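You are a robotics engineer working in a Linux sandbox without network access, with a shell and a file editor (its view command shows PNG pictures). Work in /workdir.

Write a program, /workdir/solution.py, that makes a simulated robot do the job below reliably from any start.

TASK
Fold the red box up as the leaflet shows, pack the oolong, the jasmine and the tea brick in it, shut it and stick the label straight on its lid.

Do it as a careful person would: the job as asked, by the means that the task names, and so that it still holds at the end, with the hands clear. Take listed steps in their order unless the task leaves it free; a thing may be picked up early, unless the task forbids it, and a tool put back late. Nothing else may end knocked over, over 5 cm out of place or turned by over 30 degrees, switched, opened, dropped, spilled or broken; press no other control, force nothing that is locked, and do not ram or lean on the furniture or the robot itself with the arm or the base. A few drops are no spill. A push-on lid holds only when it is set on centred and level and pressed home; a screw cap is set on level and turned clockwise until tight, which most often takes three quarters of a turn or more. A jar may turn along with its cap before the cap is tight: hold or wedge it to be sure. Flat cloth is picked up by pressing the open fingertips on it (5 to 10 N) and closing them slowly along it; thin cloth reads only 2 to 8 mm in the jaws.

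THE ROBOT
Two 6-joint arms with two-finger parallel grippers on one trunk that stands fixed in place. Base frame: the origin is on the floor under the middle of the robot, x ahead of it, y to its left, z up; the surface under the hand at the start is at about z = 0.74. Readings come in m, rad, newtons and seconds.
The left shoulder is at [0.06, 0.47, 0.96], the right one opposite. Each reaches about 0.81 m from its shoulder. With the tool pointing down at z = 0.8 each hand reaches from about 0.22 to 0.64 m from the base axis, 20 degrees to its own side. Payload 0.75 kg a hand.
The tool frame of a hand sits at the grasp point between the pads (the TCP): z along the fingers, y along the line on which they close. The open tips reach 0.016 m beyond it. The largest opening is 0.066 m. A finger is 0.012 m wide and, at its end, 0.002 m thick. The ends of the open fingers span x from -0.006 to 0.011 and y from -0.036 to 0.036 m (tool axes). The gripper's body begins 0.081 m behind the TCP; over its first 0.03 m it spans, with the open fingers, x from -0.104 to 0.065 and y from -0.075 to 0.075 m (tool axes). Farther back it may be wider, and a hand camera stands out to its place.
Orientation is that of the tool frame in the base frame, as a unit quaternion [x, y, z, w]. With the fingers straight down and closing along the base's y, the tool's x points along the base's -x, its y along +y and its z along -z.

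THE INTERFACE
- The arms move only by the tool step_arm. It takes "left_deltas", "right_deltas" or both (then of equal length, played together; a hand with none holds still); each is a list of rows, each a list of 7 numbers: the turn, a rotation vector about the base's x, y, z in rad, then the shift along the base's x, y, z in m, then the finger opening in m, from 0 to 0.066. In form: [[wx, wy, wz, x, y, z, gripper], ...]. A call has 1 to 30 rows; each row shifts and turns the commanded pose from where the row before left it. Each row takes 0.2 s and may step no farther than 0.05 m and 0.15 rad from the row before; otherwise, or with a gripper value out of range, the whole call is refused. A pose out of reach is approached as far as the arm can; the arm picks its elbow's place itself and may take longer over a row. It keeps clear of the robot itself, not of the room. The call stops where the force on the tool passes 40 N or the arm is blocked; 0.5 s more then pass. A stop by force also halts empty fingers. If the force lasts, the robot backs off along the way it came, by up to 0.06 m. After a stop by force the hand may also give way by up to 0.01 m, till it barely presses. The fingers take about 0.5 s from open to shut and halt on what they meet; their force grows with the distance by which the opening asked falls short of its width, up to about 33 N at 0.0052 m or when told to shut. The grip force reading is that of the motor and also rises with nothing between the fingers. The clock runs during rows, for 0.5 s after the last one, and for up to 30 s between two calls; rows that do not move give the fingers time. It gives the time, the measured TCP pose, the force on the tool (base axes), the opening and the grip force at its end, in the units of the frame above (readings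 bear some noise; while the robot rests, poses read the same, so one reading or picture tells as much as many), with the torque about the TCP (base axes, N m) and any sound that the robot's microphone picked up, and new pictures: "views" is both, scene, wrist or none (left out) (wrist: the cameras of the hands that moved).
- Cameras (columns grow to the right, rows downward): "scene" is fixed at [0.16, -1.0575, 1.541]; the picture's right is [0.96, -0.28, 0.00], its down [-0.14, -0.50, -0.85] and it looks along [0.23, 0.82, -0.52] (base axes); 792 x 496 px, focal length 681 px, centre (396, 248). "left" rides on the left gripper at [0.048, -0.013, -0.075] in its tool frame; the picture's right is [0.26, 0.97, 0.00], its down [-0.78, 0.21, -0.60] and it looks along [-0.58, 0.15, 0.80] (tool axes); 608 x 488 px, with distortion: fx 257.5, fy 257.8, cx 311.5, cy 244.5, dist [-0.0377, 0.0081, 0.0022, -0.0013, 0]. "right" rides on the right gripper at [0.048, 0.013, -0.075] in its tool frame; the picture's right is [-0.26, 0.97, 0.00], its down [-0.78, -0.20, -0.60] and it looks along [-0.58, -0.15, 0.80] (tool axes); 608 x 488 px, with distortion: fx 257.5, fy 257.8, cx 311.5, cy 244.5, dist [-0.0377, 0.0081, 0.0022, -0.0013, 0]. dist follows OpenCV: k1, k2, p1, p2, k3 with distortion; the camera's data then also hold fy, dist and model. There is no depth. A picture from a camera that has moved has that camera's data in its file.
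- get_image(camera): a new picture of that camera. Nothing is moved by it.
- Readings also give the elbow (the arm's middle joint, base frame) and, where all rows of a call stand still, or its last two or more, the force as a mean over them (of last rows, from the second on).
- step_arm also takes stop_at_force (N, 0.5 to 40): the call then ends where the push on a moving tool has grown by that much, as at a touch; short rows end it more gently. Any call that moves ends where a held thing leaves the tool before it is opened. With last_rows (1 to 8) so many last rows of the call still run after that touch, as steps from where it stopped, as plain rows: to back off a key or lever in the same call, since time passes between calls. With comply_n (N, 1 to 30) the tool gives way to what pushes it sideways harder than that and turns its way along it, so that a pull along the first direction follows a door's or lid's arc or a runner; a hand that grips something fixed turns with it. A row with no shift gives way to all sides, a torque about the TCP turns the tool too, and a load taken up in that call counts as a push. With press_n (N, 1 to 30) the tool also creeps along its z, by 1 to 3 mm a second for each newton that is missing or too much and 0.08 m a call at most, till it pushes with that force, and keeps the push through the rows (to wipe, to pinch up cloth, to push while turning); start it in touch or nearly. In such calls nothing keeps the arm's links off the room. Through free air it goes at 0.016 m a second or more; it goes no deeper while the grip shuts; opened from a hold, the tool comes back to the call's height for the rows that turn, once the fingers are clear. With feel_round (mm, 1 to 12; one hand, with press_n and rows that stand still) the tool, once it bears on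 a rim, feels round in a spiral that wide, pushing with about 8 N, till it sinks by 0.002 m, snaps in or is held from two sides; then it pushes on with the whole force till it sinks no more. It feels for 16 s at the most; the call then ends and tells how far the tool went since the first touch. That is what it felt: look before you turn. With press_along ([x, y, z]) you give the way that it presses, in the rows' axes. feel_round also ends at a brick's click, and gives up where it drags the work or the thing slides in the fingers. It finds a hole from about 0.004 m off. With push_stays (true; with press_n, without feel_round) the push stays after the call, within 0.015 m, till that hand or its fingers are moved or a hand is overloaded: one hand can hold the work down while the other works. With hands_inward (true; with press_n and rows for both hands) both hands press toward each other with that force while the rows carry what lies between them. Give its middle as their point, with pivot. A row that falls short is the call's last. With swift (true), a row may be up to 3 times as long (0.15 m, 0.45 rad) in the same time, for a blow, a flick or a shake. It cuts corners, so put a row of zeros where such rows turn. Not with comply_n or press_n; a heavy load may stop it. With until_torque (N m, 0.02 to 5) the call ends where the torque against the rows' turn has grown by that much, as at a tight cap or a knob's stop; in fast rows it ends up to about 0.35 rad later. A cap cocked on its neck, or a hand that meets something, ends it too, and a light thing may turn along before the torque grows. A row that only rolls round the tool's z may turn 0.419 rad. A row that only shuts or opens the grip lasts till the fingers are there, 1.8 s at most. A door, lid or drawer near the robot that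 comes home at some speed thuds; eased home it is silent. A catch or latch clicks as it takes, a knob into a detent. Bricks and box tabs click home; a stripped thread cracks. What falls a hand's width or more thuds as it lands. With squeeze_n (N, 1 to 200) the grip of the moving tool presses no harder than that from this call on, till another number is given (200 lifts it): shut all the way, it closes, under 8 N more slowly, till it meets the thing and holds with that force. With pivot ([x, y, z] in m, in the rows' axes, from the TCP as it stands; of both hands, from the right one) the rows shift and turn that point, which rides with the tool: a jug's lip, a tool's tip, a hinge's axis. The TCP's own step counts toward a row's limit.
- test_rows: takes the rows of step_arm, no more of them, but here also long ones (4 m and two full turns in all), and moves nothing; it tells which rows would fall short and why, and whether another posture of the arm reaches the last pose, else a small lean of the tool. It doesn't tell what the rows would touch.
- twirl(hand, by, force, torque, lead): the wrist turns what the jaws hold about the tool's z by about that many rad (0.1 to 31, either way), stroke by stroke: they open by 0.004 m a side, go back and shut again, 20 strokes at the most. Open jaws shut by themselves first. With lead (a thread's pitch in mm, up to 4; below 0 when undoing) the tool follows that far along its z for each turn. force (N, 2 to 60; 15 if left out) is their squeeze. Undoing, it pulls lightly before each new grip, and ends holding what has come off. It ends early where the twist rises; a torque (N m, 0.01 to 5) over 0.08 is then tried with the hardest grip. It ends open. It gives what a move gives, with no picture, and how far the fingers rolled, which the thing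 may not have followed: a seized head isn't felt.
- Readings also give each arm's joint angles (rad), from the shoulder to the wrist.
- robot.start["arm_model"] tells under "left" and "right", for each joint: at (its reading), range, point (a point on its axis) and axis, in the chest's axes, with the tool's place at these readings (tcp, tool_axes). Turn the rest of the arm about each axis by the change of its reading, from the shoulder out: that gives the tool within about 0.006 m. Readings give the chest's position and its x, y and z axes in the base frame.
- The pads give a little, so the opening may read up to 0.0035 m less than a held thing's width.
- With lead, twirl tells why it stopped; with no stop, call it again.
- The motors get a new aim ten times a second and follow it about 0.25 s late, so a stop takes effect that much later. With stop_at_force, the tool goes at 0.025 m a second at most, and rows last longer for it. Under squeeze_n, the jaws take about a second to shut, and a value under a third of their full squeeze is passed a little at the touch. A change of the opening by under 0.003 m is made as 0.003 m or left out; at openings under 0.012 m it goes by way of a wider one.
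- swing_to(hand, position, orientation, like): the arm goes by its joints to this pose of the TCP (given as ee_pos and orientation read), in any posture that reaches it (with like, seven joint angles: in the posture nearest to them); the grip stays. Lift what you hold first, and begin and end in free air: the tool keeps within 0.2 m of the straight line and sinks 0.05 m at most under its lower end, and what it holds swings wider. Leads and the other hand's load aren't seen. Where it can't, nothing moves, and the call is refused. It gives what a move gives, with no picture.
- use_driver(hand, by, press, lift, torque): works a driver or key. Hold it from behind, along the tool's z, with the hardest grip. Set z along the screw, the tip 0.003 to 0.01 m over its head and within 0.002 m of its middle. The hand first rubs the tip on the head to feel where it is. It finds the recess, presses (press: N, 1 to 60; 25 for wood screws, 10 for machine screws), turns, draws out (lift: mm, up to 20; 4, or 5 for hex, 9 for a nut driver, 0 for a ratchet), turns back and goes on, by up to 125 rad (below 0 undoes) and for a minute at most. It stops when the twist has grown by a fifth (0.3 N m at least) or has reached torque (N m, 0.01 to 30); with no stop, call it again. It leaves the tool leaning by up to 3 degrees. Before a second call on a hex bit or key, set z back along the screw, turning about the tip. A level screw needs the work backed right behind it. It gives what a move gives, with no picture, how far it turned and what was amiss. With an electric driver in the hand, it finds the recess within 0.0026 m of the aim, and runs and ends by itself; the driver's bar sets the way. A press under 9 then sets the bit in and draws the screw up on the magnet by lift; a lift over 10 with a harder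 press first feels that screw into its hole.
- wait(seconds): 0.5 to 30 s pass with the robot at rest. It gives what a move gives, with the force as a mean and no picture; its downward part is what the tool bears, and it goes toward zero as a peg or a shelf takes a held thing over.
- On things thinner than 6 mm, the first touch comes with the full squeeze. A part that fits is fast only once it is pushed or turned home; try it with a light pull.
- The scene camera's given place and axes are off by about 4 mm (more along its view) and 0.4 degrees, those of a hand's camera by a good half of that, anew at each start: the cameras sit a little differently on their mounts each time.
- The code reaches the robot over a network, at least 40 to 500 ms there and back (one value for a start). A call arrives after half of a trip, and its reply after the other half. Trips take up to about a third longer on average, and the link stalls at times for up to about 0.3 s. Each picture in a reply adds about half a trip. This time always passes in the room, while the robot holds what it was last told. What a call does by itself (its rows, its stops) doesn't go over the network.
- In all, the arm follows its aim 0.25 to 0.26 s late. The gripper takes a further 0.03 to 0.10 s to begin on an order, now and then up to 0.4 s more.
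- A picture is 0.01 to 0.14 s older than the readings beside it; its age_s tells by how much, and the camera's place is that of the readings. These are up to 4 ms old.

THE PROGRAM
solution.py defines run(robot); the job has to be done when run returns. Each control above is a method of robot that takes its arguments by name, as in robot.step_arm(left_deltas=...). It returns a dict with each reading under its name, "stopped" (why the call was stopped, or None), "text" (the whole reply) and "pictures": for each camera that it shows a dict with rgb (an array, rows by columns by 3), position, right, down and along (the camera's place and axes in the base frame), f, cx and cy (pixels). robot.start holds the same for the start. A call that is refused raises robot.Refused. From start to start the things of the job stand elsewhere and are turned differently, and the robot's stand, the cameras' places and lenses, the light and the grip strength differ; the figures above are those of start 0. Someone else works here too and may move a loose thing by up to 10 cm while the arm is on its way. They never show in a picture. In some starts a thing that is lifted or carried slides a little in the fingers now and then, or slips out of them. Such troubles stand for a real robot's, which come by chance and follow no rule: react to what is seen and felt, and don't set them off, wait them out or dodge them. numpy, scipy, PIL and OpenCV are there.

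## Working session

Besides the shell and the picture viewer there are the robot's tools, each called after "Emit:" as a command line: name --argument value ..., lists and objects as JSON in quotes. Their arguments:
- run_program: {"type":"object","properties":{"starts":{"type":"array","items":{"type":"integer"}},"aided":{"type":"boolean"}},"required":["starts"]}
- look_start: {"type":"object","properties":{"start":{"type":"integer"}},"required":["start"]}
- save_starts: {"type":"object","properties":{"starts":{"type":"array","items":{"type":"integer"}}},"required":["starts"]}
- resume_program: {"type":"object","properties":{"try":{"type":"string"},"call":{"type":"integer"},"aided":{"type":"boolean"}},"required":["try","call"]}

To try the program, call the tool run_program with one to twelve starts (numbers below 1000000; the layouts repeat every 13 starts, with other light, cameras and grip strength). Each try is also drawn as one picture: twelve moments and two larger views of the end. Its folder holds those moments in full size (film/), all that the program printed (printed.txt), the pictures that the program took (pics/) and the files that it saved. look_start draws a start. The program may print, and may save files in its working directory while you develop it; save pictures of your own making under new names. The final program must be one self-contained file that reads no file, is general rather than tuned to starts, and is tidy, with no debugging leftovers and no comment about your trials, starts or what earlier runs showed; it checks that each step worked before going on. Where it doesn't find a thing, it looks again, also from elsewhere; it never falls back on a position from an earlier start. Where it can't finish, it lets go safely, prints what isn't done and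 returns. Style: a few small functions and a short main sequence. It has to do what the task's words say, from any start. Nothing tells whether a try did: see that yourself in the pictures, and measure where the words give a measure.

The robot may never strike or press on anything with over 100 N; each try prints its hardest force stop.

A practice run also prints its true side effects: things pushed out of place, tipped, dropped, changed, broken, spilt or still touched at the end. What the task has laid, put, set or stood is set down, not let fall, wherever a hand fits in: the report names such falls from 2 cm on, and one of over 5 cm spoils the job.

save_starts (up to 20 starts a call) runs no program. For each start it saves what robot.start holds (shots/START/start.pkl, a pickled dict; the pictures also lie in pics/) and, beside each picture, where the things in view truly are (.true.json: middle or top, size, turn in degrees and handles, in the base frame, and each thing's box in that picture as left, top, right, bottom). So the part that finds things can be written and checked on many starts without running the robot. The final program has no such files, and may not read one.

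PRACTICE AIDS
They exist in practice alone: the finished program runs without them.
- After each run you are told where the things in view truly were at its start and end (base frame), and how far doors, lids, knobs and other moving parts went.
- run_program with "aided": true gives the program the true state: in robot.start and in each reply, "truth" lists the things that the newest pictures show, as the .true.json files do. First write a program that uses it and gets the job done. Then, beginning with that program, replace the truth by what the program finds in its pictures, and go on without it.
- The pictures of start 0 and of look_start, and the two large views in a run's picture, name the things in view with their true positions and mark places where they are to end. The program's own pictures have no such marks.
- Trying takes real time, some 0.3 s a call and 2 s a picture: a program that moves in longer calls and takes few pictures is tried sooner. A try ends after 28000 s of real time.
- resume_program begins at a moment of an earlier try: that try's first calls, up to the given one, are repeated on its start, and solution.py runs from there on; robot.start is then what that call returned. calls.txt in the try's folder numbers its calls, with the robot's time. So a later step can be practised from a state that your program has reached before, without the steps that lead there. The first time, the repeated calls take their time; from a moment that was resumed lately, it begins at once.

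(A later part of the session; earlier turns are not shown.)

```bash
cd /workdir; cat job.py
```

```text
# ---------------------------------------------------------------- folding
def own(a,name): return name+a.name[0].upper()
def mark(g,tag,*arms): pass
def attempt(g,action):
    """Do something; if it goes wrong, let go with both hands."""
    try: action()
    except Failed:
        for a in g.arms: back_off(g,a)
def insist(g,what,action,done,tries=3):
    """Try an action until done says that it has worked."""
    for _ in range(tries):
        attempt(g,action)
        if done(): return
    raise Failed(what)
def pinch(g,a,pose):
    g.move({a:pose},free=False,hold=2,squeeze_n=200)
    if not .001<a.width<.006: raise Failed('the card is not between the fingers')
def lever_up(g,arms,name,edge,skew,span=56,angle=42):
    """Pin the card with one finger and roll the panel up by its edge with the other."""
    heel=np.array(edge)-(span,0); roll={a:-3.5 for a in arms}; wide=span+4; tight=(span-8)/1000
    def pose(turn,width,**k): return {a:crease_pose(a,heel,(1,0,0),(0,-1,0),skew,roll[a]+turn,width,**k) for a in arms}
    def path(way,**k): g.move({a:[w[a] for w in way] for a in arms},free=False,**k)
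    if misplaced(g,.02,7): place_blank(g)
    for a in arms: travel(g,a,pose(0,wide,lift=60)[a],[pose(k,wide)[a] for k in (0,angle)])
    see(g,*arms)
    g.move(pose(0,wide,lift=22),step=.015); see(g,*arms)
    g.move(pose(0,wide,lift=8),step=.004)
    for a in arms: g.settle(a)
    g.move(pose(0,wide,lift=1,push=11),free=False)
    for _ in range(9):
        outer=[a for a in arms if a.torque@np.cross(UP,a.dir(1,0,0))<.25]
        if not outer: break
        for a in outer: roll[a]+=.6
        g.move(pose(0,wide,lift=1,push=11),free=False)
    path([pose(k,span,lift=1,push=11,grip=tight) for k in (0,0,0,0,0,.5,1,2,4)],squeeze_n=6)
    path([pose(angle,span-3,lift=1,push=11,grip=tight)],turn=.06,squeeze_n=7,hold=3); g.dwell(6); mark(g,'levered',*arms)
    path([pose(angle*.6,span-2,lift=1,push=8,grip=tight)],turn=.1)
    path([pose(angle*.6,wide,lift=k) for k in (2,6,30)],step=.012,squeeze_n=200)
    g.move(pose(0,wide,lift=60),step=.02,turn=.14)
    g.ang.update({own(a,name):15 for a in arms})
CREASES={'inner':((201,-25),14),'fear':((138.5,-68),12),'bear':((138.5,72),22)}
def crease(g,arms,name):
    """Bend a flat panel so that it stands off the table far enough for a finger."""
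    def flat(): return [a for a in arms if g.ang.get(own(a,name),0)<(12 if name=='inner' else 16)]
    def done(): stand_back(g,**{own(a,name):10 for a in arms}); return not flat()
    if flat(): insist(g,'a flap does not come up off the table',lambda:lever_up(g,flat(),name,*CREASES[name]),done,4)
def crease_flaps(g):
    crease(g,g.arms,'inner'); crease(g,[g.left],'fear'); crease(g,[g.left],'bear')
def hold(g,a,u,v,lean):
    travel(g,a,hold_pose(a,u,v,lean,90),[hold_pose(a,u,v,lean)]); see(g,a)
    g.move({a:hold_pose(a,u,v,lean,8)},step=.015); g.move({a:hold_pose(a,u,v,lean,0,11)},free=False)
def let_go(g,a):
    p,R=a.tip(a.aim); g.move({a:[(p+UP*.002,R),(p+UP*.09,R)]},free=False,step=.02); rest(g,a)
def wall_names(a,v): return ('back',own(a,'bear')) if v>0 else ('front',own(a,'fear'))
def lift_wall(g,v):
    """Take a long wall by its ear and bend it part of the way up."""
    a,b=g.arms; name,ear=wall_names(a,v); crease(g,[a],ear[:-1])
    if misplaced(g,.025,8) or v<0 and front_slant(a)<1: place_blank(g)
    top=64 if v>0 else min(53,52+front_slant(a))
    hold(g,b,-5,10*v,(-25,20,0))
    def beside(out,up): return shifted(low_pose(a,v,0,.044),a.dir(1,0,0)*out+UP*up)
    travel(g,a,beside(.035,.04),[low_pose(a,v,w,0) for w in (0,30,top)]); see(g,a,**{ear:4})
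    g.move({a:beside(.028,.012)},step=.012); see(g,a,**{ear:4})
    g.move({a:beside(.026,.005)},step=.008); g.settle(a); g.move({a:beside(.002,.005)},free=False,step=.005); pinch(g,a,low_pose(a,v,0,0))
    g.move({a:[low_pose(a,v,w,0) for w in np.linspace(0,top,5)]},free=False,turn=.08); g.dwell(6); mark(g,'lifted',b)
    g.move({a:low_pose(a,v,top*.62,0)},free=False,turn=.08)
    g.move({a:low_pose(a,v,top*.62,.04)},free=False,hold=1); g.move({a:low_pose(a,v,top*.62,.04,55)},step=.015)
    g.ang[name]=top*.5; g.ang[ear]=24; let_go(g,b)
def turn_wall(g,v):
    """Take the half raised wall by its ear and bend it far over, so that it springs back to upright."""
    a,b=g.arms; name,ear=wall_names(a,v); first=np.clip(g.ang[name]+22,50,90); way=[w for w,_ in OVER if w>first+8]
    if misplaced(g,.04,15): place_blank(g)
    hold(g,b,*((-5,10,(-25,20,0)) if v>0 else (0,-5,(-40,19,128))))
    travel(g,a,high_pose(a,v,first+6,.056,55),[high_pose(a,v,w,0) for w in way]); see(g,a,**{name:4,ear:4})
    g.move({a:high_pose(a,v,first,.056,20)},step=.012); see(g,a,**{name:4,ear:4})
    g.move({a:high_pose(a,v,first,.056)},step=.008); pinch(g,a,high_pose(a,v,first+6,0))
    g.ang[name]=first+6; let_go(g,b)
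    g.move({a:[high_pose(a,v,w,0,push=4) for w in way]},free=False,turn=.09); g.dwell(25); mark(g,'over',b)
    g.move({a:[high_pose(a,v,w,0) for w,_ in OVER[:1:-1]]},free=False,turn=.12)
    g.move({a:high_pose(a,v,90,.05)},free=False,hold=1); g.move({a:high_pose(a,v,90,.05,60)},step=.015)
    g.ang[name]=80; g.ang[ear]=0
def raise_walls(g):
    for action,v,least in ((lift_wall,-1,16),(lift_wall,1,16),(turn_wall,1,68),(turn_wall,-1,68)):
        name,ear=wall_names(g.left,v)
        def done():
            wall=stand_back(g,**{name:10,ear:6})[0]
            if wall<8 and g.ang[ear]<21: g.ang[ear]=0
            return wall>least
        if g.ang.get(name,0)<=least: insist(g,f'the {name} wall does not come up',lambda:action(g,v),done)
    g.goal=work_place(g,.062,-1.645)
def sweep(g,a,poses,limit=6):
    """Push along the poses with as much force as it takes to keep up with them."""
    force=0
    for p,R,grip,n in poses:
        for _ in range(3):
            g.move({a:(p,R,grip,n*force)},free=False,step=.012)
            J=levers(a.side,a.q)@n; lag=-a.error()@n
            force=float(np.clip(force+lag/(J@(J/STIFF)),0,limit))
            if lag<.005: break
def push_round(g,a,poses,name,slack,end=146,**free):
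    """Push a flap far round with closed fingertips. If they get within slack of the end, it keeps a good half of that."""
    def path(*shares): return poses(*np.multiply(shares,end))
    arc=(-.27,0,.17,.34,.51,.65,.79,.9,1,1)
    travel(g,a,backed(path(arc[0])[0],.055),path(*arc))
    if name!='tuck': see(g,a,**free)
    g.move({a:path(arc[0])[0][:3]},step=.009); sweep(g,a,path(*arc[1:])); g.dwell(8); mark(g,name,a)
    g.ang[name]=end*(.56 if np.linalg.norm(a.error())<slack else .3)
    way=[p[:3] for p in path(.89,.75,.62,.48,.38)]
    g.move({a:way+[backed(way[-1],.06)]},free=False,step=.012)
def loose(g,*walls): return {} if g.locked else dict.fromkeys(walls,5)
def hold_rim(g,a):
< truncated lines 170-213 >
...a):
    """Get a finger under the creased inner wall, sweep it upright and pinch it."""
    catch=[side_pose(a,u,z,6,w,1) for u,z,w in CATCH]; up=[side_grip(a,*k) for k in RAISE]
    travel(g,a,raised(catch[0],.05),catch+up); see(g,a,**{own(a,'inner'):4})
    g.move({a:raised(catch[0],.006)},step=.012); g.settle(a)
    g.move({a:catch},step=.005,free=False); pinch(g,a,up[0])
    g.move({a:up[1]},free=False,step=.01)
def retake_side(g,a):
    """Pinch the inner wall where it stands, and bend its own crease afresh."""
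    grip=side_grip(a,*side_angles(g,a),56,25); bent=side_grip(a,38,3,66,r=25)
    travel(g,a,backed(grip,.045),[grip,bent,side_grip(a,*RAISE[-1])])
    g.move({a:grip},step=.01); g.settle(a); pinch(g,a,opened(grip,0))
    g.move({a:bent},free=False,step=.008,hold=8)
def raise_side(g,a):
    """Bend the outer wall up by the inner one, let go and see how they stand."""
    (catch_side if side_angles(g,a)[0]<18 else retake_side)(g,a)
    g.move({a:[side_grip(a,*k) for k in RAISE[2:]]},free=False,step=.01); g.dwell(6); mark(g,'raised',a)
    back=side_grip(a,58,3,24,r=24); g.move({a:[side_grip(a,72,4,18,r=23),back]},free=False,step=.012)
    g.move({a:opened(back,.05)},free=False,hold=1); g.move({a:raised(opened(back,.05),.045)})
    views=[g.look(a)]; folds=[{**g.ang,**dict(zip(side_names(a),k))} for k in grid((10,1,20),(55,1,40),5.1)]
    g.ang=max(folds,key=lambda ang:g.match(views,g.x[36:],ang)); see(g,a,**dict(zip(side_names(a),(4,2,6))))
def side_stands(g,a):
    """Whether the side wall reaches higher than the finger that is to roll it over, or is rolled already."""
    turns=np.cumsum(side_angles(g,a))
    return turns[2]>110 or np.sin(np.radians(turns))@(51,7,50)>84
def fork_side(g,a):
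    """Push the side wall upright with one finger and roll its top over with the other."""
    see(g,a,**dict(zip(side_names(a),(4,4,6)))); way=[fork_pose(a,u,z,width=width) for u,z,width in FORK]
    travel(g,a,raised(backed(way[0],.008),.02),way); g.move({a:way[0]}); g.settle(a)
    g.move({a:way[1:]},free=False,step=.008)
    g.move({a:[fork_pose(a,94,28,push=(-1,0,-2)),fork_pose(a,94,23,push=(-1,0,-3))]},free=False,step=.004); mark(g,'fork',a)
    g.ang.update(zip(side_names(a),(90,25,85)))
def latch_side(g,a):
    """The other hand eases the inner wall upright; then the ridge is pressed down, which sinks the tab into its slot."""
    b=g.other(a); presses=[fork_pose(a,94,20,push=(-1,0,-down)) for down in (3,6,9,12,15)]
    eased=fork_pose(a,94,g.local(a.tip()[0])[2]-13,push=(-1,0,0)); away=[fork_pose(a,96,34),fork_pose(a,102,38),fork_pose(a,150,55)]
    way=[poke_pose(b,*k) for k in POKE]; travel(g,b,raised(way[0],.03),way); see(g,b)
    way=[poke_pose(b,*k) for k in POKE]; unloaded=b.width; u=POKE[-1][0]; g.clicked=False
    g.move({b:way[:3]},free=False,step=.007)
    if b.error()[2]>.012: raise Failed('something is in the way inside the box')
    g.move({a:eased},free=False,step=.003); g.move({b:way[3:]},free=False,step=.005); mark(g,'bent',b)
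    if b.error()[2]>.012: raise Failed('the box has tipped')
    for reach in (82,85,88,91):
        while u<reach and b.width>unloaded-.0018:
            u+=3; g.move({b:poke_pose(b,u,19.5+(u-66)/5,2)},free=False,step=.002); mark(g,'poke',b)
        for press in presses:
            home=g.clicked; g.move({a:press},free=False,step=.003,hold=1); mark(g,'down',b)
            if home: break
        if g.clicked: break
        g.move({a:eased},free=False,step=.003); mark(g,'eased',b)
    g.move({b:poke_pose(b,58,23)},free=False,step=.006); mark(g,'back',b)
    if g.clicked: g.move({a:presses[-1]},free=False,step=.003,hold=2); mark(g,'home',b)
    g.move({a:[presses[0],*away]},free=False,step=.01); g.move({b:poke_pose(b,45,100)},free=False,step=.015)
    g.ang.update(zip(side_names(a),(75,70,75)))
LATCHED=(89.5,93,86)
def side_latched(g,a):
    """Look down on a side wall and see which fits it best: latched, rolled but loose, or only raised."""
    names=side_names(a); free=dict(zip(names,(8,14,14))); stand_back(g,**free,**loose(g,'front','back'))
    travel(g,a,a.pose((105,-60,130),*att(-90,2,0),OPEN)); views=[g.look(b) for b in g.arms]; rest(g,a)
    def score(angles): g.ang.update(zip(names,angles)); return g.search(views,g.x[36:],free,.008)[0]
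    g.ang.update(zip(names,max((LATCHED,(52,48,55),(48,3,25)),key=score))); fit(g,views,**free)
    return g.ang[names[0]]>80
def fold_side(g,a):
    b=g.other(a); centre_box(g); hold_lid(g,b)
    for _ in range(3):
        if side_stands(g,a): break
        raise_side(g,a)
    fork_side(g,a); release_lid(g,b); latch_side(g,a)
def fold_sides(g):
    for a in g.arms[::-1]:
        if a.name in g.locked: continue
        insist(g,f'the {a.name} wall does not latch',lambda:fold_side(g,a),lambda:side_latched(g,a),4)
        g.ang.update(zip(side_names(a),LATCHED),front=90,back=90); g.locked.append(a.name)
    centre_box(g)
# ---------------------------------------------------------------- shutting
def hold_tuck(g,a):
    """Take the folded tuck flap between the pads and by it press the box on the table."""
    travel(g,a,tuck_grip(a,.05,55),[tuck_grip(a,0)]); see(g,a); g.move({a:tuck_grip(a,.05)},step=.012); g.settle(a)
    g.ang['tuck']=45; pinch(g,a,tuck_grip(a,0)); g.ang['tuck']=66
    g.move({a:tuck_grip(a,0,push=4)},free=False)
def release_tuck(g,a):
    g.move({a:[tuck_grip(a,0),tuck_grip(a,.05),tuck_grip(a,.05)]},free=False); g.move({a:tuck_grip(a,.05,60)})
def push_tuck(g):
    """Only so far that it keeps the spring with which it later holds the lid shut."""
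    L,R=g.arms; hold_lid(g,R)
    push_round(g,L,lambda *angles:flap_poses(L,'tuck',(25,236),angles,TUCK_LEAN),'tuck',.035,120); release_lid(g,R)
def push_wing(g,a):
    b=g.other(a); hold_tuck(g,b)
    push_round(g,a,lambda *angles:flap_poses(a,'wingR',(117,166),angles,WING_LEAN),own(a,'wing'),.013); rest(g,a); release_tuck(g,b)
def check_wings(g):
    """Stand back and see whether a wing that was pushed still stands out."""
    rest(g,*g.arms); views=[g.look(a) for a in g.arms]; fit(g,views)
    for name in ('wingL','wingR'):
        flat,now=(g.search(views,g.x[36:],{},.002,{name:angle})[0] for angle in (0,g.ang.get(name,0)))
        if flat>now+.01: g.ang[name]=0
def fold_flaps(g):
    """The tuck flap first, since the lid is then held by it for the wings."""
    pushes={'tuck':lambda:push_tuck(g),'wingL':lambda:push_wing(g,g.left),'wingR':lambda:push_wing(g,g.right)}
    for _ in range(9):
        centre_box(g); unfolded=[name for name in pushes if g.ang.get(name,0)<60]
        if not unfolded: return
        attempt(g,pushes[unfolded[0]]); check_wings(g)
    raise Failed('a flap of the lid does not fold in')
def crease_lid(g):
    """Pinch both wings flat, so that they stay in, and by them fold the lid most of the way down and back."""
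    fold_flaps(g); lid=g.ang.get('lid',0)
    def both(*k,**kw): return {a:corner_pose(a,*k,**kw) for a in g.arms}
    def pinched(lid,push=0.): return {a:(p[0],p[1],0.,p[3]) for a,p in both(lid,11.5,26,push=push).items()}
    for a in g.arms: travel(g,a,corner_pose(a,lid,45,away=50),[corner_pose(a,k,10,22) for k in (0,35,70)])
    g.move(both(lid,45),step=.012)
    for a in g.arms: g.settle(a)
    g.move(both(lid,19,29),free=False,step=.005)
    g.move(pinched(lid),free=False,hold=6,squeeze_n=8.5); mark(g,'pinched')
    missed={own(a,'wing'):40 for a in g.arms if a.width<.003}; g.ang.update(missed)
    if missed: raise Failed('a wing is not between the fingers')
    g.move(pinched(lid,2.5),free=False); g.move(pinched(25,2.5),free=False,step=.008)
    g.move({a:[pinched(k)[a] for k in (48,72)] for a in g.arms},free=False,step=.008); mark(g,'72',g.left)
    g.move({a:[pinched(k)[a] for k in (50,31)] for a in g.arms},free=False,step=.008)
    g.move({a:[corner_pose(a,31,22,28),corner_pose(a,30,44,38),corner_pose(a,28,48,38,away=60)] for a in g.arms},free=False,step=.01,squeeze_n=200)
    g.ang.update(lid=30,wingL=94,wingR=94)
def tuck_in(g):
    """With the other hand behind the box, bend the tuck flap in, lead it behind the front wall and press the lid down."""
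    L,R=g.arms; centre_box(g); lid=g.ang['lid']; ajar=lid>65
    def go(*way,**k): g.move({L:[edge_pose(L,*w) for w in way]},free=False,step=.005,**k)
    first=(lid,20,62) if ajar else (lid,40,50)
    travel(g,R,raised(stop_pose(R,12),.04),[stop_pose(R)]); g.move({R:[stop_pose(R,10),stop_pose(R)]},step=.01); g.settle(R)
    travel(g,L,edge_pose(L,*first,45),[edge_pose(L,*k) for k in ((63,119,31),(75,106,55),(90,20,62))[2*ajar:]])
    g.move({L:edge_pose(L,*first)},step=.012); g.settle(L)
    if not ajar:
        go((lid+3,120,30),hold=1); go((max(lid+4,56),120,30),(63,119,31)); mark(g,'entry',R)
        go((69,114,44),(75,106,55)); mark(g,'in',R); go((76,70,60),(77,40,62))
    go((90,20,62)); go((91,20,62,0,12),hold=2); g.dwell(25 if ajar else 10); mark(g,'pressed',R); go((90,20,62))
    g.move({L:edge_pose(L,90,20,62,away=60),R:[stop_pose(R,10),raised(stop_pose(R,12),.05)]},free=False,step=.008)
    g.ang.update(lid=80,tuck=90,wingL=90,wingR=90)
def lid_shut(g):
    """Look at the lid from low down at the side, where a gap shows best."""
    a=g.left; stand_back(g,lid=20); travel(g,a,a.pose((175,-10,55),*att(0,35,0),OPEN)); views=[g.look(a)]; rest(g,a)
    _,_,ang=max((g.search(views,g.x[36:],{'lid':10},.004,{'lid':lid}) for lid in (50,70,90)),key=lambda found:found[0])
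    g.ang['lid']=90 if ang['lid']>84 else ang['lid']; mark(g,f'lid {ang["lid"]:.0f}',a)
    return g.ang['lid']==90
def press_lid(g): insist(g,'the lid does not stay shut',lambda:tuck_in(g),lambda:lid_shut(g))
def shut_lid(g):
    if g.ang.get('lid',0)<=18: insist(g,'the lid does not bend',lambda:crease_lid(g),lambda:stand_back(g,lid=12)[0]>18)
    press_lid(g)
# ---------------------------------------------------------------- labelling
LABEL_PLACE=np.array([22.,0.,0.])
def label_error(g,view,z,pitch):
    """How far the label lies from its place on the lid, in mm and degrees; None if it is not there."""
    g.loosen(.003,.02); g.track(view); plan=plan_grid(LABEL_PLACE[:2],(65,50),1); R,t=g.box()
    points=np.dstack([plan,z-plan[...,1]*np.tan(np.radians(pitch))])@R.T/1000+t
    white=cv2.morphologyEx((sample(view.shades['pale'],view.project(points))>153).astype(np.uint8),cv2.MORPH_OPEN,np.ones((2,2)))
    outline=max(cv2.findContours(white,cv2.RETR_EXTERNAL,cv2.CHAIN_APPROX_NONE)[0],key=cv2.contourArea,default=None)
    if outline is None or cv2.contourArea(cv2.convexHull(outline))<1900: return None
    corners=cv2.boxPoints(cv2.minAreaRect(outline))[:,::-1]; du,dv=max(np.diff(corners,axis=0),key=np.linalg.norm)
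    return np.r_[corners.mean(0)-(65.5,50.5),np.degrees(wrap(2*np.arctan2(dv,du))/2)]
def take_label(g,a):
    """Pinch the label's free edge, peel it off the feeder and bring it over the lid."""
    travel(g,a,finger_pose(a,g.things['label'][:2]+unit(homeward(a,g.things['label']))[:2]*.03,.22))
    if look_again(g,'label',[g.look(a)],.04) is None: seek(g,a,'label')
    place=g.things['label']; lid=np.r_[g.at(*LABEL_PLACE)[:2],g.x[38]]
    def poses(pitch): return [label_pose(place,.076,pitch,.03,.04),label_pose(place,.076,pitch,.03),label_pose(place,.08,pitch,0,.012),label_pose(place,.095,pitch,0,.05),label_pose(lid,.11,32,0)]
    way=poses(max((16,24,32),key=lambda pitch:min(merit(a,poses(pitch),np.zeros((0,3)),.03),14)-pitch/10))
    travel(g,a,way[0],way[1:]); g.move({a:way[1]},step=.008); g.settle(a)
    g.move({a:opened(way[1],0)},free=False,hold=3,squeeze_n=200); mark(g,'label shut',a)
    g.move({a:way[2]},free=False,step=.003); g.move({a:way[3]},free=False,step=.008)
    del g.fixed['label']; g.move({a:way[4]},step=.03)
def aim_label(g,a):
    """Hold the label square over its place, as the other hand's camera sees it; returns the hand's aim."""
    b=g.other(a); aim=LABEL_PLACE.copy(); travel(g,b,press_pose(b,10,10,130,grip=OPEN))
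    for _ in range(4):
        place=np.r_[g.at(*aim[:2])[:2],g.x[38]+np.radians(aim[2])]
        g.move({a:label_pose(place,.087,32,0)},step=.01); g.settle(a); mark(g,'label over',b)
        error=label_error(g,g.look(b),g.local(a.tip()[0])[2]-13,33)
        if error is None or np.abs(error).max()<1.5: break
        aim-=error
    return None if error is None else place
def lay_label(g,a,place):
    """Lay the label down and let go of it while the other hand pins it."""
    b=g.other(a); g.labelled=True; g.move({a:label_pose(place,.064,32,0)},step=.003,free=False); mark(g,'label laid',b)
    g.move({b:press_pose(b,-18,12,64)},step=.012); g.move({b:press_pose(b,-18,12,54,6)},step=.004,free=False)
    g.move({a:label_pose(place,.067,32,.008)},free=False,hold=3)
    out=shifted(label_pose(place,.066,32,.008),a.dir(0,-1,0)*.017)
    g.move({a:out},step=.002,free=False); g.move({a:raised(out,.06)},step=.008,free=False); rest(g,a); mark(g,'label free',a)
    g.move({b:press_pose(b,-18,12,55)},free=False); g.move({b:press_pose(b,-18,12,64)},free=False)
def dab_label(g,a):
    """Press the label on, from its middle outward."""
    for du,v in ((0,0),(0,-17),(28,-17),(28,0),(28,16),(0,16),(-28,16),(-28,0),(-28,-17)):
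        u=-LABEL_PLACE[0]-du
        g.move({a:[press_pose(a,u,v,64),press_pose(a,u,v,55)]},free=False,step=.008)
        g.move({a:press_pose(a,u,v,54,6)},free=False,hold=1); g.move({a:[press_pose(a,u,v,55),press_pose(a,u,v,64)]},free=False)
    g.move({a:press_pose(a,10,10,130,grip=OPEN)},free=False)
def bring_label(g,a):
    for _ in range(3):
        take_label(g,a); place=aim_label(g,a)
        if place is not None: return place
        rest(g,*g.arms)
    raise Failed('the label does not come off the feeder')
def stick_label(g):
    b,a=g.arms
    if not g.labelled: centre_box(g); lay_label(g,a,bring_label(g,a))
    else: travel(g,b,press_pose(b,10,10,130),[press_pose(b,-18,12,64)])
    dab_label(g,b); error=label_error(g,g.look(b),51.5,0)
    if not lid_shut(g): press_lid(g)
    if error is None or np.abs(error).max()>9: raise Failed('the label is not straight in its place')
STEPS=(('finding the things',survey),('placing the blank',place_blank),('creasing the flaps',crease_flaps),('raising the long walls',raise_walls),
       ('folding the ears in',fold_ears),('rolling the side walls in',fold_sides),('packing the tea',pack_tea),('folding the flaps of the lid',fold_flaps),
       ('shutting the lid',shut_lid),('sticking the label on',stick_label))
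def persist(g,step):
    """Do a step; if it fails, let go, look at the box afresh and take it up once more."""
    try: step(g)
    except Failed:
        for a in g.arms: back_off(g,a)
        if g.goal is not None: stand_back(g)
        step(g)
def run(robot):
    g=Rig(robot)
    for k,(what,step) in enumerate(STEPS):
        try: persist(g,step)
        except Failed as reason:
            for a in g.arms: back_off(g,a)
            print(f'Stopped while {what}: {reason}. Not done: '+', '.join(name for name,_ in STEPS[k:]))
            return
    print('The box is folded, packed, shut and labelled.')
```

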